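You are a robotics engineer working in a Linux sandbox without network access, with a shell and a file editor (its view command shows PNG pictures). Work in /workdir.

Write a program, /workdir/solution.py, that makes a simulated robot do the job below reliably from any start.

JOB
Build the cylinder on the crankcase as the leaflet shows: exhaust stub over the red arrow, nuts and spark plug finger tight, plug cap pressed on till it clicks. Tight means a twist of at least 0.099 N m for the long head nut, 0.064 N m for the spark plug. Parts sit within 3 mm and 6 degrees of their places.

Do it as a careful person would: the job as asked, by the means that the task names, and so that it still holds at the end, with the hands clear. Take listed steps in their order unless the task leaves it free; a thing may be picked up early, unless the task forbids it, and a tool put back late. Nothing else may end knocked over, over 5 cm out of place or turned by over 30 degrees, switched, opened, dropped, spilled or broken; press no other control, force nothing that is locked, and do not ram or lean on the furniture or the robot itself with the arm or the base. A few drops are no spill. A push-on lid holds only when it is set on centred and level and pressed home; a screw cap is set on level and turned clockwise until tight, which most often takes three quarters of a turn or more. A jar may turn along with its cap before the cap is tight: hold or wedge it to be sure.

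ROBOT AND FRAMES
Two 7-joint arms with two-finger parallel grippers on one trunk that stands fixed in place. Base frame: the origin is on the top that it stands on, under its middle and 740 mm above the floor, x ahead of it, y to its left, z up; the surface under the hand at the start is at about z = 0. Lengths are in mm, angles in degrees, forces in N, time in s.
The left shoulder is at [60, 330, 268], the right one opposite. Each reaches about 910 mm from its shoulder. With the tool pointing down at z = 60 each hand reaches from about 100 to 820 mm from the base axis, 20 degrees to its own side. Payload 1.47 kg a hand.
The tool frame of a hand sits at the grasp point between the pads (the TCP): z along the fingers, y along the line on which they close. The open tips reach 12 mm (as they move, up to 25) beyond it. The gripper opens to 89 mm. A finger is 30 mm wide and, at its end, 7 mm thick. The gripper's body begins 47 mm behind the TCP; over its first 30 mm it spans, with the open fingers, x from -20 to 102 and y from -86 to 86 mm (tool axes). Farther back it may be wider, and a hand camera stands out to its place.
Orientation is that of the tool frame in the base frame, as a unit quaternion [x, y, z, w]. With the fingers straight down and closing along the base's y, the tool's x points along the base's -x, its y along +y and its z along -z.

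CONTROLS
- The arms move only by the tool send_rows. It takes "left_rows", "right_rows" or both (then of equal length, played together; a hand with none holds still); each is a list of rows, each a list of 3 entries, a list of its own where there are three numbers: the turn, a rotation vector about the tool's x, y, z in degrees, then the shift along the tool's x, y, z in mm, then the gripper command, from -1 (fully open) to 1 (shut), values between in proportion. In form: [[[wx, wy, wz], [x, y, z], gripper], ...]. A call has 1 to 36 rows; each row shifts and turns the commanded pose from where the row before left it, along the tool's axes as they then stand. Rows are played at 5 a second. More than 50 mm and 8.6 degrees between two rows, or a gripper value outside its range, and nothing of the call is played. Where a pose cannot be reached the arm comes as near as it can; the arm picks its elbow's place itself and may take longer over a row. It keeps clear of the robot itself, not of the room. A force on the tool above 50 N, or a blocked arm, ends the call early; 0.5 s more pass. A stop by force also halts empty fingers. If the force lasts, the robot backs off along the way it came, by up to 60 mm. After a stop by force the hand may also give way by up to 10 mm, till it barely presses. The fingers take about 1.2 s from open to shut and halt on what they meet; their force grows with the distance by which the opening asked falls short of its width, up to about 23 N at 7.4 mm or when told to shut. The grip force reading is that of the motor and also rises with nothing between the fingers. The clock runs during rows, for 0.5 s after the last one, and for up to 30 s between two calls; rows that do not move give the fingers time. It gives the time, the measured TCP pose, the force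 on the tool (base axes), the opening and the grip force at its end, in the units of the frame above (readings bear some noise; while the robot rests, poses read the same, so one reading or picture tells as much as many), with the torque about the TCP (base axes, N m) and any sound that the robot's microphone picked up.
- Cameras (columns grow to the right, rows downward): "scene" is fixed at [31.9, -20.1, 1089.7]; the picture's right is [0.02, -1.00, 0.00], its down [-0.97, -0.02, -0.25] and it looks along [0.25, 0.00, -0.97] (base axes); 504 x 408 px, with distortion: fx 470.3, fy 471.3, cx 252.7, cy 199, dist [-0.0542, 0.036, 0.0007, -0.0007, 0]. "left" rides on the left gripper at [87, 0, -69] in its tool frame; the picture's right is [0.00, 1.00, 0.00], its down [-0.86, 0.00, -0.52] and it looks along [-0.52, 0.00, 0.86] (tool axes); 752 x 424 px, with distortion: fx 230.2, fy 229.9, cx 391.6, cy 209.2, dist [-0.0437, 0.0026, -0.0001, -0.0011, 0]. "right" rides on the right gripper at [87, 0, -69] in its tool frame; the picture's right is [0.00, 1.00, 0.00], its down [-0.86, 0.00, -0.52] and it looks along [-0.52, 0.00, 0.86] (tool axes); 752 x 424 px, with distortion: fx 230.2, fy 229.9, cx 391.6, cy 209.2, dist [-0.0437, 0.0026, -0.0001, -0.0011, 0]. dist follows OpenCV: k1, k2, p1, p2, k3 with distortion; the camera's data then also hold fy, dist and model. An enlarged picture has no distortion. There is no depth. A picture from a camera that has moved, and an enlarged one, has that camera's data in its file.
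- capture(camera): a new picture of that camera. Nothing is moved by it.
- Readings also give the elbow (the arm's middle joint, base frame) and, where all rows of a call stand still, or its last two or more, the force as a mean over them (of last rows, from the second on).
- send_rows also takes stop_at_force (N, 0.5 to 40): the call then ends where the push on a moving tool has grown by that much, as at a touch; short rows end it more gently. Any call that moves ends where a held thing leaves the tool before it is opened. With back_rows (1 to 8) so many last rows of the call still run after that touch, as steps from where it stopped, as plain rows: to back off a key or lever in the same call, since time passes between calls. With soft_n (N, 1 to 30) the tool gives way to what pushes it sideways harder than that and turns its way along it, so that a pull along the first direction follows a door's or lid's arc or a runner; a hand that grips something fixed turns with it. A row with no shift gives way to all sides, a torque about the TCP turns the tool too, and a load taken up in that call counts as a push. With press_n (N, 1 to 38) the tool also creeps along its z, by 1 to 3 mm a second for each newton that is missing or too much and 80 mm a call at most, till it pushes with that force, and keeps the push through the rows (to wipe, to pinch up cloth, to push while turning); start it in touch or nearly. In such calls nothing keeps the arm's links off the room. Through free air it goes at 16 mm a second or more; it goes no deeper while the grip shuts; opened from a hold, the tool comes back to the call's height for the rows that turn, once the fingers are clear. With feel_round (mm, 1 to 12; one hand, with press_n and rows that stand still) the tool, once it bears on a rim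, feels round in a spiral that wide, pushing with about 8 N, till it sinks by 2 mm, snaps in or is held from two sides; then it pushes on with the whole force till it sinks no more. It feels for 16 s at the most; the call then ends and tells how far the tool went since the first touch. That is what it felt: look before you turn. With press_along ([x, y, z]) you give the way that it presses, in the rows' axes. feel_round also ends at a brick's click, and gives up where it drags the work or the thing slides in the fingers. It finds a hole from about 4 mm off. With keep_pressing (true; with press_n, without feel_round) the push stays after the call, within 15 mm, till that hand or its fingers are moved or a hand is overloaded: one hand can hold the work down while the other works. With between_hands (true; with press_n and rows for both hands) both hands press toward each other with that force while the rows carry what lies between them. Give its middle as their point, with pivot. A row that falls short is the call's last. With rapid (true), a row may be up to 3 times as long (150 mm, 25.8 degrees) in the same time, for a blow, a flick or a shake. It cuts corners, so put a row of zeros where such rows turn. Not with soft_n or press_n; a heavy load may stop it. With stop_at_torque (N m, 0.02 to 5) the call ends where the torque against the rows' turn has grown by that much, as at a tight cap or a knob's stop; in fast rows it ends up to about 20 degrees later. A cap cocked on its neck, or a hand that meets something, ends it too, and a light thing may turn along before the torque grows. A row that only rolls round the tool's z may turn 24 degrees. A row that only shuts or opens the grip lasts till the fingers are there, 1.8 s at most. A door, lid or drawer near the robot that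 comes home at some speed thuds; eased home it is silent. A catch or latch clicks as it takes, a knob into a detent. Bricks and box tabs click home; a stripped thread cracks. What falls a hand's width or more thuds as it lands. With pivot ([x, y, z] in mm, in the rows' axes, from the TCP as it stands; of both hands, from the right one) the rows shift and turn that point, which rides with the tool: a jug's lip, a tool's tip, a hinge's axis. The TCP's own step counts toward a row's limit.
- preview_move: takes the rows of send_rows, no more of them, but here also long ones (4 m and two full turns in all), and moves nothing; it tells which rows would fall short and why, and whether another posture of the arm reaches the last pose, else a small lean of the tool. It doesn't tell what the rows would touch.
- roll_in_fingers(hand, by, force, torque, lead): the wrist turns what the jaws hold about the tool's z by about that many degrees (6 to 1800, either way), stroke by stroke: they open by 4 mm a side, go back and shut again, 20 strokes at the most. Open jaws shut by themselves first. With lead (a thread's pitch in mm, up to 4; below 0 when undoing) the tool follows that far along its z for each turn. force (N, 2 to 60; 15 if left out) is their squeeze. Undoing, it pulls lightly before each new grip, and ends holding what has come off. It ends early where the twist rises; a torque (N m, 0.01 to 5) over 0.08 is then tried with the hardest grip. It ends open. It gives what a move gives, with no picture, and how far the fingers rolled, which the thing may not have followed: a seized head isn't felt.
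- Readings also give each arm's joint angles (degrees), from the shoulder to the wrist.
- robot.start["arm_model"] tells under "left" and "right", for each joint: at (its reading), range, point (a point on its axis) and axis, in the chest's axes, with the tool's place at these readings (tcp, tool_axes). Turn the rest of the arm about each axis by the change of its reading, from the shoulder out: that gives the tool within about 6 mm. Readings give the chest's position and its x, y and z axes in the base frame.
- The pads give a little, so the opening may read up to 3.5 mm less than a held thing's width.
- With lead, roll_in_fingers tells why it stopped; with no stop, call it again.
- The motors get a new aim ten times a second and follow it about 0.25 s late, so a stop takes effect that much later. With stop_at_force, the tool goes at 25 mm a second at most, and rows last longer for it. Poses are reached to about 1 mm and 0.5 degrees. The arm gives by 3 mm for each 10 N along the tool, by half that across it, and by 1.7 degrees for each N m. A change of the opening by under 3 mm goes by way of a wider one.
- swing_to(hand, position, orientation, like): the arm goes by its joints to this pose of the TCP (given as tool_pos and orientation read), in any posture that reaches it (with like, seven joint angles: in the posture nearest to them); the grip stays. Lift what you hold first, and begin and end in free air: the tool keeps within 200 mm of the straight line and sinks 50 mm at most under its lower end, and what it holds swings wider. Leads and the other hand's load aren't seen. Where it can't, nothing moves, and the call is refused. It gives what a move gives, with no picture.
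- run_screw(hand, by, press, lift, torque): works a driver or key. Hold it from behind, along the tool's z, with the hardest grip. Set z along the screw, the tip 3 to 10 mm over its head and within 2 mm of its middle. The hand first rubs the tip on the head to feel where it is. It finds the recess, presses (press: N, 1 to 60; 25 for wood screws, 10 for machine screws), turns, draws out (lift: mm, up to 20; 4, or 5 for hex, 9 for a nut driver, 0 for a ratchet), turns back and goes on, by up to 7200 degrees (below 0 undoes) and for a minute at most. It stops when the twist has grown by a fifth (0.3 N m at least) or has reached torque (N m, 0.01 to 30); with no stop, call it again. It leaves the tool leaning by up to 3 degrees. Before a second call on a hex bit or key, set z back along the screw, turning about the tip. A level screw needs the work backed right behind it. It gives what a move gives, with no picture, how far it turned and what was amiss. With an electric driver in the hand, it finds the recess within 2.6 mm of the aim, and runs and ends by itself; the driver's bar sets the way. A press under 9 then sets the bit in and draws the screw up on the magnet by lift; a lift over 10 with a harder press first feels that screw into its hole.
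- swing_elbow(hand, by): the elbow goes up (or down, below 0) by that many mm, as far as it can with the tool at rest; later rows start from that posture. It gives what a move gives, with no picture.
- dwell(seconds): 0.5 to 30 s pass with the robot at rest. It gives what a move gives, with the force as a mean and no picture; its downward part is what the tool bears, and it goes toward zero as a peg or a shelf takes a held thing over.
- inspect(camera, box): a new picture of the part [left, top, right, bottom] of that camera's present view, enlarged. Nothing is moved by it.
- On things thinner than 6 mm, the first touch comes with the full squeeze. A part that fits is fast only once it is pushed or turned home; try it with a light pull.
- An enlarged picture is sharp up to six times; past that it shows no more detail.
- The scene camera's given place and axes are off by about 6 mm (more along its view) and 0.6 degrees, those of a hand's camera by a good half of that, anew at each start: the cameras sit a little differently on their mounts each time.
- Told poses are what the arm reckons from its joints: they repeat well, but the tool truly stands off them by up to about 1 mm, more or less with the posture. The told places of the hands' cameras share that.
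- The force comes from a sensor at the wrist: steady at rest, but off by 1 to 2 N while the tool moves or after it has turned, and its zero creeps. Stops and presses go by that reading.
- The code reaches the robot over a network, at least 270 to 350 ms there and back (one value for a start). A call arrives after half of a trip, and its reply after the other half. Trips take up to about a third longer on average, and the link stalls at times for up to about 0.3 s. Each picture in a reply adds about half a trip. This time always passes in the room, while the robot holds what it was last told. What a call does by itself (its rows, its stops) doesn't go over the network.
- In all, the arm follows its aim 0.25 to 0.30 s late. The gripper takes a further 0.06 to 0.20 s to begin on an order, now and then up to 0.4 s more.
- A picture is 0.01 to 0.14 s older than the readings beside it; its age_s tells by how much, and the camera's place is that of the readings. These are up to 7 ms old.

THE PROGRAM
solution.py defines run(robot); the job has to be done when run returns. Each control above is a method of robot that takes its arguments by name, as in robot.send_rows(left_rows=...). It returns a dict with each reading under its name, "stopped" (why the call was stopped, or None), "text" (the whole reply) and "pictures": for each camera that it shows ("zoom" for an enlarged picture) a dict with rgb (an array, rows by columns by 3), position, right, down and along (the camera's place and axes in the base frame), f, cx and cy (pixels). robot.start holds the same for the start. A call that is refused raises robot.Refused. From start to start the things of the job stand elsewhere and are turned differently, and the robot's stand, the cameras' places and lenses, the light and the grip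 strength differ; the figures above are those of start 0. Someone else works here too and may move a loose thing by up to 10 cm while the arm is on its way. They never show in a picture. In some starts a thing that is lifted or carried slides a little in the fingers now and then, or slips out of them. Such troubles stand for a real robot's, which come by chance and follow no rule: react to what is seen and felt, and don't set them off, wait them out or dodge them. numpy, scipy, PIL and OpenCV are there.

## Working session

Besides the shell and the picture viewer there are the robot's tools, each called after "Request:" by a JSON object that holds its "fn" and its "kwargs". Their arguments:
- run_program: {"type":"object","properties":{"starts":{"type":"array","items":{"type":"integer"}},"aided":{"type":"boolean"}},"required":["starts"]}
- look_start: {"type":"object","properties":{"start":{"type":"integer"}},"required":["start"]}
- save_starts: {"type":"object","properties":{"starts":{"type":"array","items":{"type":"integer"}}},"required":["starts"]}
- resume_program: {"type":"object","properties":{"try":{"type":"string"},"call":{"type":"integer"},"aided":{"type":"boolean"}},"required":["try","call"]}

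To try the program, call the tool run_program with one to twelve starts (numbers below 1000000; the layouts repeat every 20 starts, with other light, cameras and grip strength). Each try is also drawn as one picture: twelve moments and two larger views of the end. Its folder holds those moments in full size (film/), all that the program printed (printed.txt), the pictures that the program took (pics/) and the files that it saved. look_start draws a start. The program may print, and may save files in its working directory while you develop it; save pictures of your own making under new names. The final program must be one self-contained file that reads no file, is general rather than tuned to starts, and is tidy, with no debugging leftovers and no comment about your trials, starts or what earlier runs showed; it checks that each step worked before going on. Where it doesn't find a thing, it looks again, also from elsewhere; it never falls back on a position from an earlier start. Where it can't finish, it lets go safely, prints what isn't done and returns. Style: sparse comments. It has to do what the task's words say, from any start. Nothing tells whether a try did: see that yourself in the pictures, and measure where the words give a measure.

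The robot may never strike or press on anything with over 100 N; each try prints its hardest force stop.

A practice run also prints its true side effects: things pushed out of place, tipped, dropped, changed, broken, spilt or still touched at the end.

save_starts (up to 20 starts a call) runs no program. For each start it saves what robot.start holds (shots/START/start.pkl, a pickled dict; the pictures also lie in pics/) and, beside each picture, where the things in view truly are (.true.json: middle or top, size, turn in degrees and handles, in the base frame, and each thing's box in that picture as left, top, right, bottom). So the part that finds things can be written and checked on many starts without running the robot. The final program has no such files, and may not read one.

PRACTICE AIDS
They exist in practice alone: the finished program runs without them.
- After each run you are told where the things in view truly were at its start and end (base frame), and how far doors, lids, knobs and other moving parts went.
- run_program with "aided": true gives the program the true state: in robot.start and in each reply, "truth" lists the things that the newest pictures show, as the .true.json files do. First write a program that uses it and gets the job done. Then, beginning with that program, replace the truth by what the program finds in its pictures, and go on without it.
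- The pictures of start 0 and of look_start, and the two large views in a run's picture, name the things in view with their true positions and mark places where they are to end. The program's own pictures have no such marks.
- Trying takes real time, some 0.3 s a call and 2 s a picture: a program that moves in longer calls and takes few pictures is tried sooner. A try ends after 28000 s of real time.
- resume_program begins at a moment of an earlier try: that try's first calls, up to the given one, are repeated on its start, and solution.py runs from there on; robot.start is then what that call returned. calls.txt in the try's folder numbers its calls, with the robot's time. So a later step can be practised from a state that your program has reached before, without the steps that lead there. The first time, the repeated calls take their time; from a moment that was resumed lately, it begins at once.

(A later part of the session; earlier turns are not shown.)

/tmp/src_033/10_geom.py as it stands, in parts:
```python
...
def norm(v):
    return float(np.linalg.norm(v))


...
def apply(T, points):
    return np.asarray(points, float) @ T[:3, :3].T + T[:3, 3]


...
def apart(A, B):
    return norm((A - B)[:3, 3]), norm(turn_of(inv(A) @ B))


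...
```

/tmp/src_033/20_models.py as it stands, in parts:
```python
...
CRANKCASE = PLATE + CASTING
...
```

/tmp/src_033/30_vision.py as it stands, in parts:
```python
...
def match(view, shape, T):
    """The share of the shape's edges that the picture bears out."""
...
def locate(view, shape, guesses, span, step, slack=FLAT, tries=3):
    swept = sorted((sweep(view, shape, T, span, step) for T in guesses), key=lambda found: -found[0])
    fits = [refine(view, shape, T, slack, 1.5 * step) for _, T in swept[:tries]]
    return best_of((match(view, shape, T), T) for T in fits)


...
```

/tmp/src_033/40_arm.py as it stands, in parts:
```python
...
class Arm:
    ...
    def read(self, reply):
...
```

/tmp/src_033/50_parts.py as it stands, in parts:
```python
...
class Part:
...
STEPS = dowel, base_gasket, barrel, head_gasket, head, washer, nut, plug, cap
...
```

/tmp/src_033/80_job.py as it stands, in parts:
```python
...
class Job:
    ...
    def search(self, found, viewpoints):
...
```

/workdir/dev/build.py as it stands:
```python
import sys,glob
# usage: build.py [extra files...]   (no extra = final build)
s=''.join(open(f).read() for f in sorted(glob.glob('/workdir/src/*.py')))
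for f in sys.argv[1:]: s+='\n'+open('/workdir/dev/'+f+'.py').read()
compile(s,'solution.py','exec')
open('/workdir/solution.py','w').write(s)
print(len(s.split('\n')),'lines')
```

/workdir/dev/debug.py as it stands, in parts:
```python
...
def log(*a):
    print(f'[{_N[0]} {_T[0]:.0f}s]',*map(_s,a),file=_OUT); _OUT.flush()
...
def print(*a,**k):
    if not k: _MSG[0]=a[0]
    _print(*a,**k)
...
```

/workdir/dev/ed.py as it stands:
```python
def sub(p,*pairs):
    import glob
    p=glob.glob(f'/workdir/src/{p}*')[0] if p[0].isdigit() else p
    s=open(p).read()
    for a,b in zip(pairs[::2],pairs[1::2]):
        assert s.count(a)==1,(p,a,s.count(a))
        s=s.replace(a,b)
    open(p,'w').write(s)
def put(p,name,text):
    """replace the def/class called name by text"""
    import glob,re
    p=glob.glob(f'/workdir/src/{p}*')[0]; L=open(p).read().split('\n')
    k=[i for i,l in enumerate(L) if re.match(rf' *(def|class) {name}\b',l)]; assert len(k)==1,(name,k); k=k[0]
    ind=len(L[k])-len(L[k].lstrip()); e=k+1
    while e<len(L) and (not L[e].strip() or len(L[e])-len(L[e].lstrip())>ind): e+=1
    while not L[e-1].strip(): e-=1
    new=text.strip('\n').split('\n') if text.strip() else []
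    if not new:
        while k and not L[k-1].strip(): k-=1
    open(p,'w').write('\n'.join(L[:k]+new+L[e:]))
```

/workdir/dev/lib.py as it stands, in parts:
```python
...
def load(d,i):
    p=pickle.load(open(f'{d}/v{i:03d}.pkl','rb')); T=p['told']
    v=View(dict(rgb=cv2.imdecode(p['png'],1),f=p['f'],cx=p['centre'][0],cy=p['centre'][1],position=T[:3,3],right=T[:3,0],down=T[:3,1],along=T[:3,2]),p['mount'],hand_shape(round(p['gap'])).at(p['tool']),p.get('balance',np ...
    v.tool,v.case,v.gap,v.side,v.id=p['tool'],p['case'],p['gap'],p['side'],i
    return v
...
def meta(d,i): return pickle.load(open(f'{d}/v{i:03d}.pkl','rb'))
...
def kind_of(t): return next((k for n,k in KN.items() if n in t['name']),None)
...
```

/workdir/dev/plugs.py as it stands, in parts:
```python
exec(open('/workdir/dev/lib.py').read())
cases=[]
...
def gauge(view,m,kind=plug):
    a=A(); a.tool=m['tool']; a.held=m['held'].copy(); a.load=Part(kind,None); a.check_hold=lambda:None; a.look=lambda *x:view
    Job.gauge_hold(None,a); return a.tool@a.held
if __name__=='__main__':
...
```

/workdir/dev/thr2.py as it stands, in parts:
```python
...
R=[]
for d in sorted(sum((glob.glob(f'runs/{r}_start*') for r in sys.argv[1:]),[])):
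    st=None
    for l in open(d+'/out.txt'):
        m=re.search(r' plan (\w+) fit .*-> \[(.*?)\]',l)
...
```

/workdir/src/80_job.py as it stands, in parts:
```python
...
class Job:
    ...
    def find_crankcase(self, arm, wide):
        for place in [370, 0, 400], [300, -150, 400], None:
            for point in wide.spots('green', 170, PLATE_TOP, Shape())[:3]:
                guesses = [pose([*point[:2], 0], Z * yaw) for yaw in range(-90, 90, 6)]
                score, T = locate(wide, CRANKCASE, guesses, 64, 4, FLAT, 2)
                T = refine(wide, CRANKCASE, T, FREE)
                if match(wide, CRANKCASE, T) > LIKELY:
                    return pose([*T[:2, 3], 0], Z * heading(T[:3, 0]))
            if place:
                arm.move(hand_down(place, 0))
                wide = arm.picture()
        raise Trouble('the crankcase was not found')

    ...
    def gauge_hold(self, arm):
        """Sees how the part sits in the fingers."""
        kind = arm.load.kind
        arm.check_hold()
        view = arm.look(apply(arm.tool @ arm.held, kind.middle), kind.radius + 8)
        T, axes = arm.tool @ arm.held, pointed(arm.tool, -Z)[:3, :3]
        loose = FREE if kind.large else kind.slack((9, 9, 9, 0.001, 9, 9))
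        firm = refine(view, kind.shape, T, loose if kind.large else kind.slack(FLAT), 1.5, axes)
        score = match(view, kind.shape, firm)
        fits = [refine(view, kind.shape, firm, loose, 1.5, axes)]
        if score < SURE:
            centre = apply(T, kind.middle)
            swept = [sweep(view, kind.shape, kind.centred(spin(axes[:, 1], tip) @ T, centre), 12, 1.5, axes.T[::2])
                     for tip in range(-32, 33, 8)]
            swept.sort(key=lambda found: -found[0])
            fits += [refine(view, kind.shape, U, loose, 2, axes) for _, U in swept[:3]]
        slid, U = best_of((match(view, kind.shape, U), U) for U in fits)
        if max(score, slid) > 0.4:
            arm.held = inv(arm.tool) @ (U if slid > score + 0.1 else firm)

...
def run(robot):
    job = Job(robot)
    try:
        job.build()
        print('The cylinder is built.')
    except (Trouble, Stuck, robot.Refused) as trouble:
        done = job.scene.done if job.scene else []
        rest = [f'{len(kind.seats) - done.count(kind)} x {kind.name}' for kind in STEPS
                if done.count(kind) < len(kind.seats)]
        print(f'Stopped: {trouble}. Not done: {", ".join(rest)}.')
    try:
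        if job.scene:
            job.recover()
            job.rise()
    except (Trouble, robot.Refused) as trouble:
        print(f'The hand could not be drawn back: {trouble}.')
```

View /workdir/view/a.png

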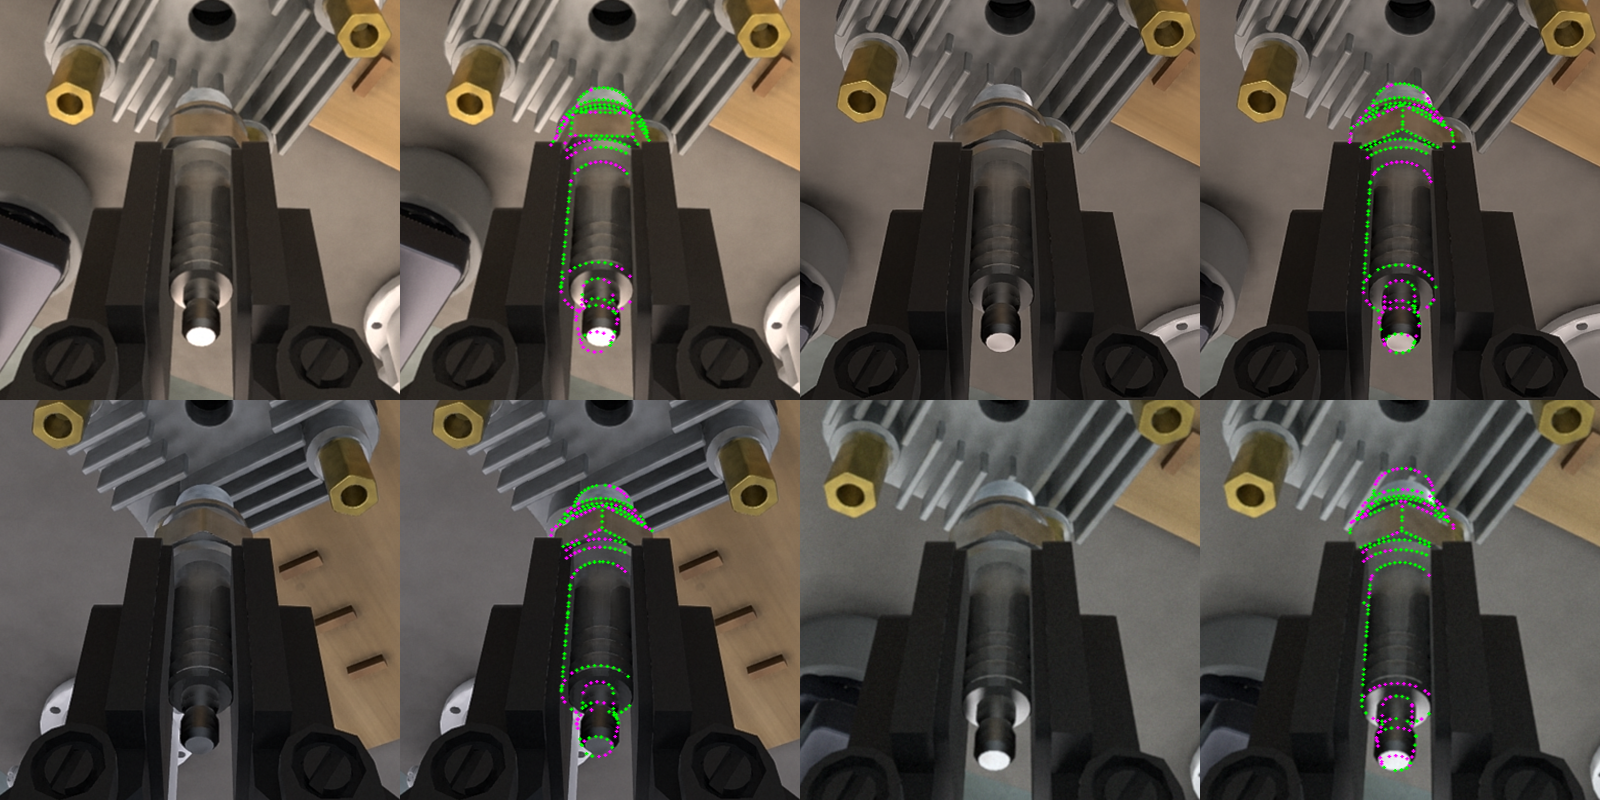

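```bash
cd /workdir && cat > dev/holds.py <<'E'
exec(open('/workdir/dev/lib.py').read())
import re,inspect,textwrap
src=textwrap.dedent(inspect.getsource(Job.gauge_hold))
class A: pass
def variant(a,b):
    assert a in src; g=dict(globals()); exec(src.replace(a,b),g); return g['gauge_hold']
a='(match(view, kind.shape, U), U)'
V=[Job.gauge_hold]+[variant(a,f'(match(view, kind.shape, U) - {k} * apart(U, T)[0], U)') for k in (0.015,0.025)]
E={}
for d in sorted(sum((glob.glob(f'runs/{r}_start*') for r in('027','032','033')),[])):
    for l in open(d+'/out.txt'):
        if ' == ' in l: kind=next(k for k in STEPS if l.split('== ')[1].startswith(k.name+' real'))
        m=re.search(r' hold v(\d+) \[ ?(\d+)',l)
        if not m or int(m[2])>72: continue
        i=int(m[1]); m=meta(d,i); view=load(d,i); e=[]
        for f in V:
            a=A(); a.tool=m['tool']; a.held=m['held'].copy(); a.load=Part(kind,None); a.check_hold=lambda:None; a.look=lambda *x:view
            f(None,a); c=apply(a.tool@a.held,kind.middle-8*X*(kind is barrel))
            ts=[np.array(t['centre']) for t in m['truth'] if kind_of(t) is kind]
            if ts: e.append((min(ts,key=lambda t:norm(t-c))-c)@a.tool[:3,:3])
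        if not e: continue
        e=np.array(e); E.setdefault(kind.name,[]).append(np.linalg.norm(e,axis=1))
        if np.ptp(e,axis=0).max()>1 : print(d[-3:],i,kind.name,*e.round(1))
for k,e in E.items(): print(k,len(e),np.mean(e,0),np.max(e,0))
E
python3 dev/holds.py
```

```text
228 89 spark plug [-3.3  1.9  4.2] [ 0.5  2.3 -0.2] [ 1.8  2.5 -0.2]
228 94 spark plug [-1.4  0.8  0.5] [-0.6  1.2 -0.6] [-0.6  1.2 -0.6]
282 82 spark plug [-0.9  1.9  1.9] [-0.9  1.9  1.9] [1.6 2.2 0.7]
301 83 spark plug [-4.   2.   2.9] [-0.9  2.4 -1. ] [-0.9  2.4 -1. ]
301 84 spark plug [-1.7  0.8  0.7] [-4.1  1.3  3.7] [-4.1  1.3  3.7]
306 36 dowel [-0.4 -1.  -0.6] [-0.4 -1.  -0.6] [-2.1 -1.1  1.2]
307 90 spark plug [ 1.5  0.  -3.4] [ 1.5  0.  -3.4] [-2.3  0.7 -0.2]
317 75 nut [ 0.6 -1.  -0.8] [ 0.6 -1.  -0.8] [-0.5 -1.   0.4]
dowel 20 [1.13 1.14 1.21] [2.75 2.75 2.75]
nut 28 [1.44 1.45 1.44] [3.22 3.22 3.22]
head gasket 6 [1.02 1.02 1.02] [1.64 1.64 1.64]
head 10 [1.27 1.27 1.27] [2.37 2.37 2.37]
washer 17 [0.94 1.01 1.07] [1.96 2.06 2.06]
spark plug 39 [1.82 1.76 1.75] [6.07 6.07 6.07]
plug cap 31 [1.2 1.2 1.2] [2.07 2.07 2.07]
base gasket 12 [1.21 1.21 1.21] [1.99 1.99 1.99]
barrel 8 [1.15 1.15 1.15] [1.78 1.78 1.78]
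```

```bash
cd /workdir && cat > /tmp/p.py <<'E'
exec(open('dev/ed.py').read())
sub('80','(match(view, kind.shape, U), U) for U in fits','(match(view, kind.shape, U) - 0.015 * apart(U, T)[0], U) for U in fits',
'score, T = locate(wide, CRANKCASE','_, T = locate(wide, CRANKCASE',
'except (Trouble, Stuck, robot.Refused) as trouble:','except Exception as trouble:')
E
python3 /tmp/p.py; python3 - <<'E'
s=open('/workdir/dev/debug.py').read()
s+='''
_build=Job.build
def _b(j):
    try: _build(j)
    except BaseException: log(traceback.format_exc()[-1500:]); raise
Job.build=_b
'''
open('/workdir/dev/debug.py','w').write(s)
E
python3 dev/mock.py 4 | tail -1 | cut -c1-200; python3 dev/build.py debug limit && rm -rf /tmp/src_034 && cp -r src /tmp/src_034
```

```text
4 sim 901 cpu 32 dowe:r8 dowe:r8 gask:l49 barr:l2 gask:l1 head:r19 wash:r0 wash:r0 wash:r11 wash:l11 nut:l7 nut:l0 nut:l0 nut:l20 plug:l0 cap:r0 []
2023 lines
```

Request:
{"fn": "run_program", "kwargs": {"starts": [320,322,323,325,328,329,330,332,334,335,336,338], "aided": true}}

```text
start 320: the program ran to its end; ended at 1404 s after 457 calls; force stops 0; side effects: none; picture: runs/034_start320/film.png
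truly, at the start (base frame, mm): green base gasket middle [233.0, 295.0, 18.0], turned -90.0 degrees; black cylinder barrel middle [359.0, 160.0, 43.0], turned -90.0 degrees; copper head gasket middle [360.0, 295.0, 18.0], turned -90.0 degrees; cylinder head middle [233.0, 173.0, 22.0], turned 122.0 degrees; hollow dowel middle [150.0, 40.0, 7.0], turned -176.0 degrees; hollow dowel middle [363.0, 17.0, 17.0], turned -82.0 degrees; head washer middle [210.0, -140.0, 18.0], turned -90.0 degrees; head washer middle [210.0, -195.0, 18.0], turned -90.0 degrees; head washer middle [210.0, -250.0, 18.0], turned -90.0 degrees; head washer middle [210.0, -305.0, 18.0], turned -90.0 degrees; long head nut middle [142.0, -271.0, 7.0], turned 82.0 degrees; long head nut middle [307.0, -322.0, 20.0], turned 155.0 degrees; long head nut middle [457.0, -356.0, 7.0], turned 87.0 degrees; long head nut middle [413.0, -17.0, 20.0], turned 122.0 degrees; spark plug middle [138.0, -126.0, 32.0], turned 120.0 degrees; red plug cap middle [332.0, -173.0, 38.0], turned 31.0 degrees
truly, at the end (base frame, mm): green base gasket middle [250.0, -8.0, 73.0], turned -89.0 degrees; black cylinder barrel middle [241.0, -8.0, 106.0], turned -89.0 degrees; copper head gasket middle [249.0, -9.0, 140.0], turned -180.0 degrees; cylinder head middle [249.0, -9.0, 152.0], turned 90.0 degrees; hollow dowel middle [220.0, 21.0, 72.0], turned -66.0 degrees; head washer middle [220.0, 21.0, 165.0], turned -75.0 degrees; head washer middle [279.0, -37.0, 165.0], turned -75.0 degrees; head washer middle [279.0, 21.0, 165.0], turned -75.0 degrees; head washer middle [221.0, -37.0, 165.0], turned -75.0 degrees; long head nut middle [278.0, 21.0, 176.0], turned 158.0 degrees; long head nut middle [279.0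, -37.0, 176.0], turned -106.0 degrees; long head nut middle [221.0, -37.0, 176.0], turned 38.0 degrees; long head nut middle [220.0, 21.0, 176.0], turned -178.0 degrees; spark plug middle [249.0, -9.0, 173.0], turned 135.0 degrees; red plug cap middle [249.0, -9.0, 196.0], turned 31.0 degrees; crankcase stand middle [249.0, -8.0, 93.0], turned -90.0 degrees
The cylinder is built.

start 322: the program ran to its end; ended at 1354 s after 428 calls; force stops 0; side effects: none; picture: runs/034_start322/film.png
truly, at the start (base frame, mm): green base gasket middle [283.0, 295.0, 18.0], turned -90.0 degrees; black cylinder barrel middle [409.0, 160.0, 43.0], turned -90.0 degrees; copper head gasket middle [410.0, 295.0, 18.0], turned -90.0 degrees; cylinder head middle [237.0, 174.0, 22.0], turned 131.0 degrees; hollow dowel middle [224.0, -338.0, 17.0], turned -136.0 degrees; hollow dowel middle [273.0, -103.0, 17.0], turned -151.0 degrees; head washer middle [260.0, -140.0, 18.0], turned -90.0 degrees; head washer middle [260.0, -195.0, 18.0], turned -90.0 degrees; head washer middle [260.0, -250.0, 18.0], turned -90.0 degrees; head washer middle [260.0, -305.0, 18.0], turned -90.0 degrees; long head nut middle [356.0, -187.0, 20.0], turned 125.0 degrees; long head nut middle [473.0, -233.0, 20.0], turned 65.0 degrees; long head nut middle [177.0, -336.0, 10.0], turned 8.0 degrees; long head nut middle [163.0, -154.0, 10.0], turned -73.0 degrees; spark plug middle [413.0, -88.0, 42.0], turned 57.0 degrees; red plug cap middle [241.0, -382.0, 38.0], turned -178.0 degrees
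truly, at the end (base frame, mm): green base gasket middle [299.0, -10.0, 73.0], turned -91.0 degrees; black cylinder barrel middle [291.0, -9.0, 106.0], turned -91.0 degrees; copper head gasket middle [299.0, -10.0, 140.0], turned 180.0 degrees; cylinder head middle [298.0, -9.0, 152.0], turned 90.0 degrees; hollow dowel middle [270.0, 20.0, 72.0], turned -141.0 degrees; head washer middle [270.0, 19.0, 165.0], turned -75.0 degrees; head washer middle [328.0, -39.0, 165.0], turned -98.0 degrees; head washer middle [328.0, 20.0, 165.0], turned -75.0 degrees; head washer middle [270.0, -38.0, 165.0], turned -98.0 degrees; long head nut middle [270.0, 20.0, 176.0], turned -134.0 degrees; long head nut middle [328.0, 20.0, 176.0], turned -155.0 degrees; long head nut middle [270.0, -38.0, 176.0], turned 145.0 degrees; long head nut middle [328.0, -38.0, 176.0], turned 30.0 degrees; spark plug middle [298.0, -9.0, 173.0], turned 75.0 degrees; red plug cap middle [298.0, -9.0, 196.0], turned -119.0 degrees; crankcase stand middle [299.0, -9.0, 93.0], turned -90.0 degrees
The cylinder is built.

start 323: the program ran to its end; ended at 1628 s after 380 calls; force stops 0; side effects: none; picture: runs/034_start323/film.png
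truly, at the start (base frame, mm): green base gasket middle [283.0, 395.0, 18.0], turned -90.0 degrees; black cylinder barrel middle [409.0, 260.0, 43.0], turned -90.0 degrees; copper head gasket middle [410.0, 395.0, 18.0], turned -90.0 degrees; cylinder head middle [201.0, 249.0, 21.0], turned -115.0 degrees; hollow dowel middle [359.0, -11.0, 17.0], turned 50.0 degrees; hollow dowel middle [299.0, -144.0, 17.0], turned -46.0 degrees; head washer middle [260.0, -40.0, 18.0], turned -90.0 degrees; head washer middle [260.0, -95.0, 18.0], turned -90.0 degrees; head washer middle [260.0, -150.0, 18.0], turned -90.0 degrees; head washer middle [260.0, -205.0, 18.0], turned -90.0 degrees; long head nut middle [338.0, -269.0, 20.0], turned -109.0 degrees; long head nut middle [180.0, 164.0, 10.0], turned 56.0 degrees; long head nut middle [470.0, 67.0, 20.0], turned -131.0 degrees; long head nut middle [402.0, -319.0, 7.0], turned 76.0 degrees; spark plug middle [213.0, -66.0, 42.0], turned -105.0 degrees; red plug cap middle [290.0, -263.0, 38.0], turned -79.0 degrees
truly, at the end (base frame, mm): green base gasket middle [299.0, 90.0, 73.0], turned 179.0 degrees; black cylinder barrel middle [292.0, 90.0, 106.0], turned -90.0 degrees; copper head gasket middle [300.0, 90.0, 140.0], turned -179.0 degrees; cylinder head middle [299.0, 90.0, 152.0], turned -90.0 degrees; hollow dowel middle [328.0, 61.0, 72.0], turned 24.0 degrees; hollow dowel middle [271.0, 119.0, 72.0], turned -24.0 degrees; head washer middle [270.0, 119.0, 165.0], turned -74.0 degrees; head washer middle [328.0, 61.0, 165.0], turned -92.0 degrees; head washer middle [328.0, 118.0, 165.0], turned -79.0 degrees; head washer middle [270.0, 61.0, 165.0], turned -76.0 degrees; long head nut middle [328.0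, 119.0, 176.0], turned 11.0 degrees; long head nut middle [270.0, 119.0, 176.0], turned 131.0 degrees; long head nut middle [328.0, 61.0, 176.0], turned -23.0 degrees; long head nut middle [270.0, 61.0, 176.0], turned 70.0 degrees; spark plug middle [299.0, 90.0, 173.0], turned -117.0 degrees; red plug cap middle [299.0, 90.0, 196.0], turned -49.0 degrees
The cylinder is built.

start 325: the program ran to its end; ended at 1386 s after 422 calls; force stops 0; side effects: none; picture: runs/034_start325/film.png
truly, at the start (base frame, mm): green base gasket middle [233.0, 295.0, 18.0], turned -90.0 degrees; black cylinder barrel middle [351.0, 176.0, 43.0], turned 103.0 degrees; copper head gasket middle [360.0, 295.0, 18.0], turned -90.0 degrees; cylinder head middle [204.0, 182.0, 22.0], turned 71.0 degrees; hollow dowel middle [408.0, -34.0, 17.0], turned 9.0 degrees; hollow dowel middle [144.0, -163.0, 7.0], turned -71.0 degrees; head washer middle [210.0, -140.0, 18.0], turned -90.0 degrees; head washer middle [210.0, -195.0, 18.0], turned -90.0 degrees; head washer middle [210.0, -250.0, 18.0], turned -90.0 degrees; head washer middle [210.0, -305.0, 18.0], turned -90.0 degrees; long head nut middle [274.0, -248.0, 20.0], turned -114.0 degrees; long head nut middle [229.0, -399.0, 20.0], turned 123.0 degrees; long head nut middle [304.0, -200.0, 20.0], turned 174.0 degrees; long head nut middle [342.0, 12.0, 20.0], turned -179.0 degrees; spark plug middle [117.0, -199.0, 32.0], turned 99.0 degrees; red plug cap middle [425.0, -295.0, 38.0], turned -11.0 degrees
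truly, at the end (base frame, mm): green base gasket middle [251.0, -10.0, 73.0], turned -90.0 degrees; black cylinder barrel middle [243.0, -10.0, 106.0], turned -91.0 degrees; copper head gasket middle [252.0, -10.0, 140.0], turned 180.0 degrees; cylinder head middle [250.0, -10.0, 152.0], turned 90.0 degrees; hollow dowel middle [222.0, 19.0, 72.0], turned 21.0 degrees; hollow dowel middle [280.0, -39.0, 72.0], turned -25.0 degrees; head washer middle [222.0, 19.0, 165.0], turned -67.0 degrees; head washer middle [280.0, -39.0, 165.0], turned -75.0 degrees; head washer middle [280.0, 19.0, 165.0], turned -73.0 degrees; head washer middle [222.0, -39.0, 165.0], turned -76.0 degrees; long head nut middle [280.0, 19.0, 176.0], turned -23.0 degrees; long head nut middle [222.0, -39.0, 176.0], turned -95.0 degrees; long head nut middle [280.0, -39.0, 176.0], turned -85.0 degrees; long head nut middle [222.0, 19.0, 176.0], turned -149.0 degrees; spark plug middle [250.0, -10.0, 173.0], turned 123.0 degrees; red plug cap middle [250.0, -10.0, 196.0], turned 49.0 degrees
The cylinder is built.

start 328: the program ran to its end; ended at 1542 s after 491 calls; force stops 0; side effects: none; picture: runs/034_start328/film.png
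truly, at the start (base frame, mm): green base gasket middle [233.0, 295.0, 18.0], turned -90.0 degrees; black cylinder barrel middle [359.0, 160.0, 43.0], turned -90.0 degrees; copper head gasket middle [360.0, 295.0, 18.0], turned -90.0 degrees; cylinder head middle [199.0, 182.0, 22.0], turned 69.0 degrees; hollow dowel middle [444.0, 59.0, 7.0], turned -173.0 degrees; head washer middle [210.0, -140.0, 18.0], turned -90.0 degrees; head washer middle [210.0, -195.0, 18.0], turned -90.0 degrees; head washer middle [210.0, -250.0, 18.0], turned -90.0 degrees; head washer middle [210.0, -305.0, 18.0], turned -90.0 degrees; long head nut middle [124.0, 7.0, 10.0], turned 168.0 degrees; long head nut middle [273.0, -415.0, 10.0], turned -22.0 degrees; long head nut middle [330.0, -182.0, 20.0], turned 92.0 degrees; long head nut middle [428.0, -46.0, 20.0], turned 48.0 degrees; spark plug middle [381.0, 16.0, 42.0], turned 50.0 degrees; red plug cap middle [305.0, -117.0, 38.0], turned -178.0 degrees; cylinder leaflet middle [567.0, 1.0, 133.0], turned -88.0 degrees
truly, at the end (base frame, mm): green base gasket middle [251.0, -10.0, 73.0], turned -90.0 degrees; black cylinder barrel middle [243.0, -10.0, 106.0], turned -91.0 degrees; copper head gasket middle [251.0, -10.0, 140.0], turned -179.0 degrees; cylinder head middle [251.0, -11.0, 152.0], turned 90.0 degrees; hollow dowel middle [280.0, -39.0, 72.0], turned -160.0 degrees; head washer middle [221.0, 18.0, 165.0], turned -75.0 degrees; head washer middle [279.0, -39.0, 165.0], turned -75.0 degrees; head washer middle [280.0, 19.0, 165.0], turned -75.0 degrees; head washer middle [221.0, -40.0, 165.0], turned -72.0 degrees; long head nut middle [280.0, -39.0, 176.0], turned -104.0 degrees; long head nut middle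 [222.0, -39.0, 176.0], turned 156.0 degrees; long head nut middle [280.0, 19.0, 176.0], turned -157.0 degrees; long head nut middle [222.0, 19.0, 176.0], turned 148.0 degrees; spark plug middle [251.0, -11.0, 173.0], turned 43.0 degrees; red plug cap middle [251.0, -11.0, 196.0], turned -163.0 degrees; crankcase stand middle [251.0, -10.0, 93.0], turned -90.0 degrees
the fingers missed the dowel; trying again
the right arm stopped in row 7 (right hand): the held thing left the tool; the commanded pose is now the measured one; trying again
the nut slipped from the fingers; trying again
The cylinder is built.

start 329: the program ran to its end; ended at 1462 s after 520 calls; force stops 0; side effects: none; picture: runs/034_start329/film.png
truly, at the start (base frame, mm): green base gasket middle [283.0, 345.0, 18.0], turned -90.0 degrees; black cylinder barrel middle [437.0, 187.0, 43.0], turned -76.0 degrees; copper head gasket middle [410.0, 345.0, 18.0], turned -90.0 degrees; cylinder head middle [275.0, 210.0, 22.0], turned -90.0 degrees; hollow dowel middle [162.0, -61.0, 7.0], turned 28.0 degrees; hollow dowel middle [169.0, 117.0, 7.0], turned 162.0 degrees; head washer middle [260.0, -90.0, 18.0], turned -90.0 degrees; head washer middle [260.0, -145.0, 18.0], turned -90.0 degrees; head washer middle [260.0, -200.0, 18.0], turned -90.0 degrees; head washer middle [260.0, -255.0, 18.0], turned -90.0 degrees; long head nut middle [421.0, -332.0, 20.0], turned 100.0 degrees; long head nut middle [504.0, -168.0, 7.0], turned -91.0 degrees; long head nut middle [179.0, -248.0, 10.0], turned -99.0 degrees; long head nut middle [501.0, -110.0, 7.0], turned -86.0 degrees; spark plug middle [302.0, -305.0, 42.0], turned -23.0 degrees; red plug cap middle [287.0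, -381.0, 10.0], turned -3.0 degrees
truly, at the end (base frame, mm): green base gasket middle [301.0, 41.0, 73.0], turned -90.0 degrees; black cylinder barrel middle [293.0, 42.0, 106.0], turned -90.0 degrees; copper head gasket middle [301.0, 42.0, 140.0], turned -179.0 degrees; cylinder head middle [302.0, 41.0, 152.0], turned -89.0 degrees; hollow dowel middle [272.0, 70.0, 72.0], turned -6.0 degrees; hollow dowel middle [330.0, 13.0, 72.0], turned 135.0 degrees; head washer middle [272.0, 70.0, 165.0], turned -74.0 degrees; head washer middle [331.0, 13.0, 165.0], turned -75.0 degrees; head washer middle [330.0, 71.0, 165.0], turned -59.0 degrees; head washer middle [273.0, 12.0, 165.0], turned -75.0 degrees; long head nut middle [330.0, 13.0, 176.0], turned -116.0 degrees; long head nut middle [272.0, 12.0, 176.0], turned 24.0 degrees; long head nut middle [272.0, 70.0, 176.0], turned 15.0 degrees; long head nut middle [330.0, 71.0, 176.0], turned 27.0 degrees; spark plug middle [302.0, 41.0, 173.0], turned -2.0 degrees; red plug cap middle [302.0, 41.0, 196.0], turned -80.0 degrees
The cylinder is built.

start 330: the program ran to its end; ended at 1526 s after 438 calls; force stops 0; side effects: none; picture: runs/034_start330/film.png
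truly, at the start (base frame, mm): green base gasket middle [283.0, 345.0, 18.0], turned -90.0 degrees; black cylinder barrel middle [403.0, 190.0, 43.0], turned 21.0 degrees; copper head gasket middle [410.0, 345.0, 18.0], turned -90.0 degrees; cylinder head middle [273.0, 180.0, 22.0], turned 91.0 degrees; hollow dowel middle [196.0, -101.0, 7.0], turned -35.0 degrees; hollow dowel middle [470.0, -130.0, 17.0], turned 1.0 degrees; head washer middle [260.0, -90.0, 18.0], turned -90.0 degrees; head washer middle [260.0, -145.0, 18.0], turned -90.0 degrees; head washer middle [260.0, -200.0, 18.0], turned -90.0 degrees; head washer middle [260.0, -255.0, 18.0], turned -90.0 degrees; long head nut middle [338.0, -287.0, 20.0], turned 164.0 degrees; long head nut middle [403.0, -131.0, 20.0], turned 167.0 degrees; long head nut middle [438.0, -227.0, 20.0], turned 91.0 degrees; long head nut middle [187.0, -248.0, 10.0], turned 126.0 degrees; spark plug middle [428.0, 45.0, 42.0], turned -128.0 degrees; red plug cap middle [200.0, -287.0, 28.0], turned 45.0 degrees
truly, at the end (base frame, mm): green base gasket middle [300.0, 40.0, 73.0], turned -89.0 degrees; black cylinder barrel middle [292.0, 39.0, 106.0], turned -90.0 degrees; copper head gasket middle [301.0, 41.0, 140.0], turned -180.0 degrees; cylinder head middle [301.0, 40.0, 152.0], turned 90.0 degrees; hollow dowel middle [329.0, 11.0, 72.0], turned -55.0 degrees; hollow dowel middle [271.0, 68.0, 72.0], turned 27.0 degrees; head washer middle [271.0, 69.0, 165.0], turned -75.0 degrees; head washer middle [329.0, 11.0, 165.0], turned -75.0 degrees; head washer middle [329.0, 69.0, 165.0], turned -60.0 degrees; head washer middle [271.0, 11.0, 165.0], turned -75.0 degrees; long head nut middle [271.0,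 11.0, 176.0], turned -77.0 degrees; long head nut middle [271.0, 69.0, 176.0], turned -118.0 degrees; long head nut middle [329.0, 11.0, 176.0], turned -131.0 degrees; long head nut middle [329.0, 69.0, 176.0], turned -122.0 degrees; spark plug middle [301.0, 40.0, 173.0], turned -133.0 degrees; red plug cap middle [301.0, 40.0, 196.0], turned 75.0 degrees
the fingers missed the dowel; trying again
The cylinder is built.

start 332: the program ran to its end; ended at 1292 s after 393 calls; force stops 0; side effects: none; picture: runs/034_start332/film.png
truly, at the start (base frame, mm): green base gasket middle [233.0, 295.0, 18.0], turned -90.0 degrees; black cylinder barrel middle [359.0, 160.0, 43.0], turned -90.0 degrees; copper head gasket middle [360.0, 295.0, 18.0], turned -90.0 degrees; cylinder head middle [122.0, 131.0, 18.0], turned -66.0 degrees; hollow dowel middle [418.0, -28.0, 17.0], turned 158.0 degrees; hollow dowel middle [386.0, -93.0, 17.0], turned 17.0 degrees; head washer middle [210.0, -140.0, 18.0], turned -90.0 degrees; head washer middle [210.0, -195.0, 18.0], turned -90.0 degrees; head washer middle [210.0, -250.0, 18.0], turned -90.0 degrees; head washer middle [210.0, -305.0, 18.0], turned -90.0 degrees; long head nut middle [178.0, -113.0, 20.0], turned 7.0 degrees; long head nut middle [129.0, -121.0, 10.0], turned 105.0 degrees; long head nut middle [371.0, -180.0, 20.0], turned -144.0 degrees; long head nut middle [177.0, -150.0, 20.0], turned 95.0 degrees; spark plug middle [442.0, -294.0, 32.0], turned 149.0 degrees; red plug cap middle [239.0, -357.0, 38.0], turned -171.0 degrees
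truly, at the end (base frame, mm): green base gasket middle [250.0, -10.0, 73.0], turned -89.0 degrees; black cylinder barrel middle [243.0, -10.0, 106.0], turned -91.0 degrees; copper head gasket middle [250.0, -10.0, 140.0], turned -180.0 degrees; cylinder head middle [250.0, -10.0, 152.0], turned -90.0 degrees; hollow dowel middle [279.0, -39.0, 72.0], turned 172.0 degrees; hollow dowel middle [222.0, 19.0, 72.0], turned 52.0 degrees; head washer middle [221.0, 19.0, 165.0], turned -75.0 degrees; head washer middle [279.0, -39.0, 165.0], turned -75.0 degrees; head washer middle [279.0, 19.0, 165.0], turned -75.0 degrees; head washer middle [221.0, -39.0, 165.0], turned -76.0 degrees; long head nut middle [221.0, 19.0, 176.0], turned 107.0 degrees; long head nut middle [279.0, 19.0, 176.0], turned -152.0 degrees; long head nut middle [221.0, -39.0, 176.0], turned -63.0 degrees; long head nut middle [279.0, -39.0, 176.0], turned -147.0 degrees; spark plug middle [250.0, -10.0, 173.0], turned -161.0 degrees; red plug cap middle [250.0, -10.0, 196.0], turned -156.0 degrees
The cylinder is built.

start 334: the program ran to its end; ended at 1242 s after 361 calls; force stops 0; side effects: none; picture: runs/034_start334/film.png
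truly, at the start (base frame, mm): green base gasket middle [283.0, 295.0, 18.0], turned -90.0 degrees; black cylinder barrel middle [447.0, 5.0, 43.0], turned -174.0 degrees; copper head gasket middle [410.0, 295.0, 18.0], turned -90.0 degrees; cylinder head middle [346.0, 145.0, 22.0], turned 137.0 degrees; hollow dowel middle [461.0, -200.0, 17.0], turned 80.0 degrees; hollow dowel middle [417.0, -238.0, 17.0], turned -55.0 degrees; head washer middle [260.0, -140.0, 18.0], turned -90.0 degrees; head washer middle [260.0, -195.0, 18.0], turned -90.0 degrees; head washer middle [260.0, -250.0, 18.0], turned -90.0 degrees; head washer middle [260.0, -305.0, 18.0], turned -90.0 degrees; long head nut middle [448.0, -111.0, 20.0], turned -108.0 degrees; long head nut middle [352.0, -347.0, 20.0], turned -163.0 degrees; long head nut middle [226.0, -225.0, 20.0], turned -17.0 degrees; long head nut middle [193.0, -150.0, 10.0], turned 76.0 degrees; spark plug middle [200.0, -266.0, 32.0], turned -91.0 degrees; red plug cap middle [164.0, -75.0, 28.0], turned -154.0 degrees
truly, at the end (base frame, mm): green base gasket middle [301.0, -10.0, 73.0], turned -90.0 degrees; black cylinder barrel middle [293.0, -10.0, 106.0], turned -89.0 degrees; copper head gasket middle [301.0, -11.0, 140.0], turned 180.0 degrees; cylinder head middle [301.0, -11.0, 152.0], turned 90.0 degrees; hollow dowel middle [330.0, -39.0, 72.0], turned 86.0 degrees; hollow dowel middle [272.0, 19.0, 72.0], turned 71.0 degrees; head washer middle [272.0, 19.0, 165.0], turned -74.0 degrees; head washer middle [330.0, -40.0, 165.0], turned -75.0 degrees; head washer middle [330.0, 19.0, 165.0], turned -76.0 degrees; head washer middle [271.0, -39.0, 165.0], turned -67.0 degrees; long head nut middle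 [330.0, -39.0, 176.0], turned -16.0 degrees; long head nut middle [272.0, -39.0, 176.0], turned -22.0 degrees; long head nut middle [330.0, 19.0, 176.0], turned 99.0 degrees; long head nut middle [272.0, 19.0, 176.0], turned -76.0 degrees; spark plug middle [301.0, -11.0, 173.0], turned -72.0 degrees; red plug cap middle [301.0, -11.0, 196.0], turned -138.0 degrees
The cylinder is built.

start 335: the program ran to its end; ended at 619 s after 271 calls; force stops 0; side effects: none; picture: runs/034_start335/film.png
truly, at the start (base frame, mm): green base gasket middle [283.0, 345.0, 18.0], turned -90.0 degrees; black cylinder barrel middle [422.0, 200.0, 43.0], turned 139.0 degrees; copper head gasket middle [410.0, 345.0, 18.0], turned -90.0 degrees; cylinder head middle [218.0, 214.0, 22.0], turned 63.0 degrees; hollow dowel middle [166.0, -240.0, 7.0], turned -110.0 degrees; hollow dowel middle [415.0, -357.0, 7.0], turned -102.0 degrees; head washer middle [260.0, -90.0, 18.0], turned -90.0 degrees; head washer middle [260.0, -145.0, 18.0], turned -90.0 degrees; head washer middle [260.0, -200.0, 18.0], turned -90.0 degrees; head washer middle [260.0, -255.0, 18.0], turned -90.0 degrees; long head nut middle [163.0, 58.0, 10.0], turned 165.0 degrees; long head nut middle [448.0, 90.0, 20.0], turned 110.0 degrees; long head nut middle [334.0, -267.0, 20.0], turned 46.0 degrees; long head nut middle [466.0, -184.0, 20.0], turned -60.0 degrees; spark plug middle [357.0, -135.0, 42.0], turned 164.0 degrees; red plug cap middle [342.0, -339.0, 38.0], turned -31.0 degrees
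truly, at the end (base frame, mm): green base gasket middle [300.0, 40.0, 73.0], turned -90.0 degrees; black cylinder barrel middle [293.0, 40.0, 106.0], turned -91.0 degrees; copper head gasket middle [322.0, 54.0, 140.0], turned -156.0 degrees; cylinder head middle [218.0, 214.0, 22.0], turned 63.0 degrees; hollow dowel middle [271.0, 69.0, 72.0], turned 10.0 degrees; head washer middle [260.0, -90.0, 18.0], turned -90.0 degrees; head washer middle [260.0, -145.0, 18.0], turned -90.0 degrees; head washer middle [260.0, -200.0, 18.0], turned -90.0 degrees; head washer middle [260.0, -255.0, 18.0], turned -90.0 degrees; long head nut middle [163.0, 58.0, 10.0], turned 165.0 degrees; long head nut middle [448.0, 90.0, 20.0], turned 110.0 degrees; long head nut middle [334.0, -267.0, 20.0], turned 46.0 degrees; long head nut middle [466.0, -184.0, 20.0], turned -60.0 degrees; spark plug middle [357.0, -135.0, 42.0], turned 164.0 degrees; red plug cap middle [342.0, -339.0, 38.0], turned -31.0 degrees; cylinder leaflet middle [612.0, -12.0, 133.0], turned -91.0 degrees
the barrel is not where it was seen; trying again
the left arm stopped in row 17 (left hand): the held thing left the tool; the commanded pose is now the measured one; trying again
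Stopped: a head gasket was not found. Not done: 1 x head gasket, 1 x head, 4 x washer, 4 x nut, 1 x spark plug, 1 x plug cap.

start 336: the program ran to its end; ended at 1617 s after 541 calls; force stops 0; side effects: none; picture: runs/034_start336/film.png
truly, at the start (base frame, mm): green base gasket middle [233.0, 295.0, 18.0], turned -90.0 degrees; black cylinder barrel middle [279.0, 140.0, 43.0], turned 10.0 degrees; copper head gasket middle [360.0, 295.0, 18.0], turned -90.0 degrees; cylinder head middle [123.0, 155.0, 18.0], turned -19.0 degrees; hollow dowel middle [112.0, -264.0, 7.0], turned -139.0 degrees; hollow dowel middle [171.0, -334.0, 17.0], turned -108.0 degrees; head washer middle [210.0, -140.0, 18.0], turned -90.0 degrees; head washer middle [210.0, -195.0, 18.0], turned -90.0 degrees; head washer middle [210.0, -250.0, 18.0], turned -90.0 degrees; head washer middle [210.0, -305.0, 18.0], turned -90.0 degrees; long head nut middle [413.0, -344.0, 20.0], turned -100.0 degrees; long head nut middle [261.0, -358.0, 20.0], turned 162.0 degrees; long head nut middle [411.0, -174.0, 20.0], turned 110.0 degrees; long head nut middle [258.0, -191.0, 20.0], turned 89.0 degrees; spark plug middle [388.0, -111.0, 42.0], turned -83.0 degrees; red plug cap middle [456.0, -21.0, 21.0], turned 155.0 degrees
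truly, at the end (base frame, mm): green base gasket middle [248.0, -10.0, 73.0], turned -91.0 degrees; black cylinder barrel middle [240.0, -9.0, 106.0], turned -90.0 degrees; copper head gasket middle [247.0, -9.0, 140.0], turned -180.0 degrees; cylinder head middle [247.0, -10.0, 152.0], turned 90.0 degrees; head washer middle [219.0, 19.0, 165.0], turned -73.0 degrees; head washer middle [277.0, -38.0, 165.0], turned -75.0 degrees; head washer middle [277.0, 20.0, 165.0], turned -75.0 degrees; head washer middle [219.0, -39.0, 165.0], turned -76.0 degrees; long head nut middle [219.0, -39.0, 176.0], turned 54.0 degrees; long head nut middle [277.0, 19.0, 176.0], turned -97.0 degrees; long head nut middle [277.0, -39.0, 176.0], turned -177.0 degrees; long head nut middle [219.0, 19.0, 176.0], turned -179.0 degrees; spark plug middle [247.0, -10.0, 173.0], turned -60.0 degrees; red plug cap middle [247.0, -10.0, 196.0], turned 93.0 degrees; crankcase stand middle [248.0, -10.0, 93.0], turned -90.0 degrees; cylinder parts board middle [294.0, -10.0, 12.0], turned -90.0 degrees
the plug cap is not where it was seen; trying again
The cylinder is built.

start 338: the program ran to its end; ended at 1224 s after 383 calls; force stops 0; side effects: none; picture: runs/034_start338/film.png
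truly, at the start (base frame, mm): green base gasket middle [283.0, 345.0, 18.0], turned -90.0 degrees; black cylinder barrel middle [409.0, 210.0, 43.0], turned -90.0 degrees; copper head gasket middle [410.0, 345.0, 18.0], turned -90.0 degrees; cylinder head middle [202.0, 205.0, 21.0], turned -52.0 degrees; hollow dowel middle [450.0, 68.0, 17.0], turned 117.0 degrees; hollow dowel middle [177.0, 51.0, 7.0], turned 126.0 degrees; head washer middle [260.0, -90.0, 18.0], turned -90.0 degrees; head washer middle [260.0, -145.0, 18.0], turned -90.0 degrees; head washer middle [260.0, -200.0, 18.0], turned -90.0 degrees; head washer middle [260.0, -255.0, 18.0], turned -90.0 degrees; long head nut middle [419.0, -34.0, 20.0], turned -8.0 degrees; long head nut middle [172.0, -189.0, 10.0], turned -147.0 degrees; long head nut middle [314.0, -111.0, 20.0], turned 146.0 degrees; long head nut middle [424.0, -232.0, 20.0], turned 158.0 degrees; spark plug middle [441.0, -171.0, 42.0], turned -155.0 degrees; red plug cap middle [447.0, 12.0, 38.0], turned 80.0 degrees
truly, at the end (base frame, mm): green base gasket middle [300.0, 39.0, 73.0], turned -90.0 degrees; black cylinder barrel middle [293.0, 39.0, 106.0], turned -90.0 degrees; copper head gasket middle [300.0, 39.0, 140.0], turned 179.0 degrees; cylinder head middle [300.0, 39.0, 152.0], turned -90.0 degrees; hollow dowel middle [271.0, 68.0, 72.0], turned 121.0 degrees; hollow dowel middle [330.0, 10.0, 72.0], turned 116.0 degrees; head washer middle [271.0, 68.0, 165.0], turned -78.0 degrees; head washer middle [329.0, 10.0, 165.0], turned -76.0 degrees; head washer middle [329.0, 67.0, 165.0], turned -59.0 degrees; head washer middle [271.0, 10.0, 165.0], turned -75.0 degrees; long head nut middle [329.0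, 10.0, 176.0], turned 97.0 degrees; long head nut middle [329.0, 68.0, 176.0], turned -37.0 degrees; long head nut middle [271.0, 68.0, 176.0], turned -120.0 degrees; long head nut middle [271.0, 10.0, 176.0], turned -126.0 degrees; spark plug middle [300.0, 39.0, 173.0], turned -168.0 degrees; red plug cap middle [300.0, 39.0, 196.0], turned 64.0 degrees
The cylinder is built.
```

```bash
cd /workdir; grep -n -B6 -A6 "held thing" runs/034_start335/out.txt | cut -c1-190 | head -30; grep -B3 -A1 "> send.*held thing\|RECOVER the nut slip" runs/034_start328/out.txt runs/032_start289/out.txt runs/032_start288/out.txt runs/032_start294/out.txt -h | cut -c1-190; ls runs/034_start335/film | tail -3
```

```text
77-[142 331s]  check v44 True 0.8 [0.4 0.2 0.5] y-0 t0.1 TRUE d[1.1 0.5 0. ] y0 t0
78-[142 331s] == head gasket real 483
79-[142 331s]  plan left fit 4.03 [410.5 344.1  32.9] y-0 t180.0 open 74 -> [299.9  39.4 154.9] y-90 t180.0 0.1s
80-[144 337s]  rec head gasket v45 [410.5 344.1  17.5] 1.0 [409.5 344.5  17. ] y-0 t0.0 TRUE d[0.5 0.5 0.5] y0 t0 0.2s
81-[144 337s]  plan left fit 0.93 [409.5 344.5  32.9] y-0 t180.0 open 74 -> [299.9  39.4 154.9] y-90 t180.0 0.1s
82-[148 346s]  grasped 62.0 [-0.6  0.   0.9] [ 11.9 -11.4 -14.5 151.3  -4.4  39.8   0.7]
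83:[149 350s]   > send_rows {} ['stopped in row 17 (left hand): the held thing left the tool'] [299.7, 37.3, 219.7] [0.7, -0.2, -1.1] 0.0
84:[149 350s] RECOVER the left arm stopped in row 17 (left hand): the held thing left the tool; the commanded pose is now the measured one; trying again [299.7  37.3 219.7] y-91 t179.8 0.0 [
85-[152 354s]  relocate v46 [62. 63. 63. 54.] [300.2  39.7   0. ] y-1 t0.0 [299.9  39.4   0. ] y-0 t0.0 0.4s
86-[154 359s] scan v47 missing [('head gasket', 1)] 0.1s
87-[160 375s] scan v48 missing [('head gasket', 1)] 0.1s
88-[166 389s] scan v49 missing [('head gasket', 1)] 0.1s
89-[169 393s]  rec head gasket v51 [422.   32.   10.7] 0.16 [370.7  54.4  65.1] y10 t15.0 TRUE d[-48.8  -0.5  74.4] y-66 t0 0.3s
90-[169 393s] scan v50 missing [('head gasket', 1)] 0.4s
[244 649s]  plan right stand 70.26 [125.3  15.5  32.6] y67 t143.0 az-113 open 27 -> [328.8 115.2  42.5] y105 t143.0 az-75 2.9s
[252 662s]  rec nut v61 [122.9   9.9  10. ] 0.65 [123.7   6.7   0. ] y14 t0.0 TRUE d[ 0.3  0.3 -0. ] y-102 t0 1.1s
[252 662s]  plan right stand 61.65 [125.4  12.6  32.6] y74 t143.0 az-106 open 27 -> [330.4 115.4  42.5] y90 t143.0 az-90 1.9s
[259 681s]   > send_rows {} ['heard: thud', 'stopped in row 7 (right hand): the held thing left the tool'] [140.7, 63.2, 116.8] [0.1, -0.3, -0.3] 0.0
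[259 681s] RECOVER the right arm stopped in row 7 (right hand): the held thing left the tool; the commanded pose is now the measured one; trying again [140.7  63.2 116.8] y74 t142.8 az-106 0
--
[351 1014s]  plan left fit 12.04 [ 330.3 -182.5   45.9] y-60 t180.0 open 27 -> [279.3  20.  201.5] y-61 t180.0 0.9s
[353 1021s]  rec nut v78 [ 330.3 -182.5   20. ] 0.81 [ 328.8 -181.3   10. ] y63 t0.0 TRUE d[ 1.2 -0.7 -0. ] y-178 t0 0.4s
[353 1021s]  plan left fit 11.85 [ 328.8 -181.3   45.9] y-57 t180.0 open 27 -> [279.3  20.  201.5] y-46 t180.0 1.1s
[357 1032s] RECOVER the nut slipped from the fingers; trying again [ 329.1 -180.5  113.3] y-57 t180.0 0.0 [ 40.1  29.7  26.   99.6 -15.5  54.2  15. ]
[360 1037s]  relocate v79 [78. 78. 78. 72.] [250.3  -8.7   0. ] y-0 t0.0 [250.   -8.8   0. ] y-1 t0.0 1.4s
09_414s.png
10_513s.png
11_619s.png
```

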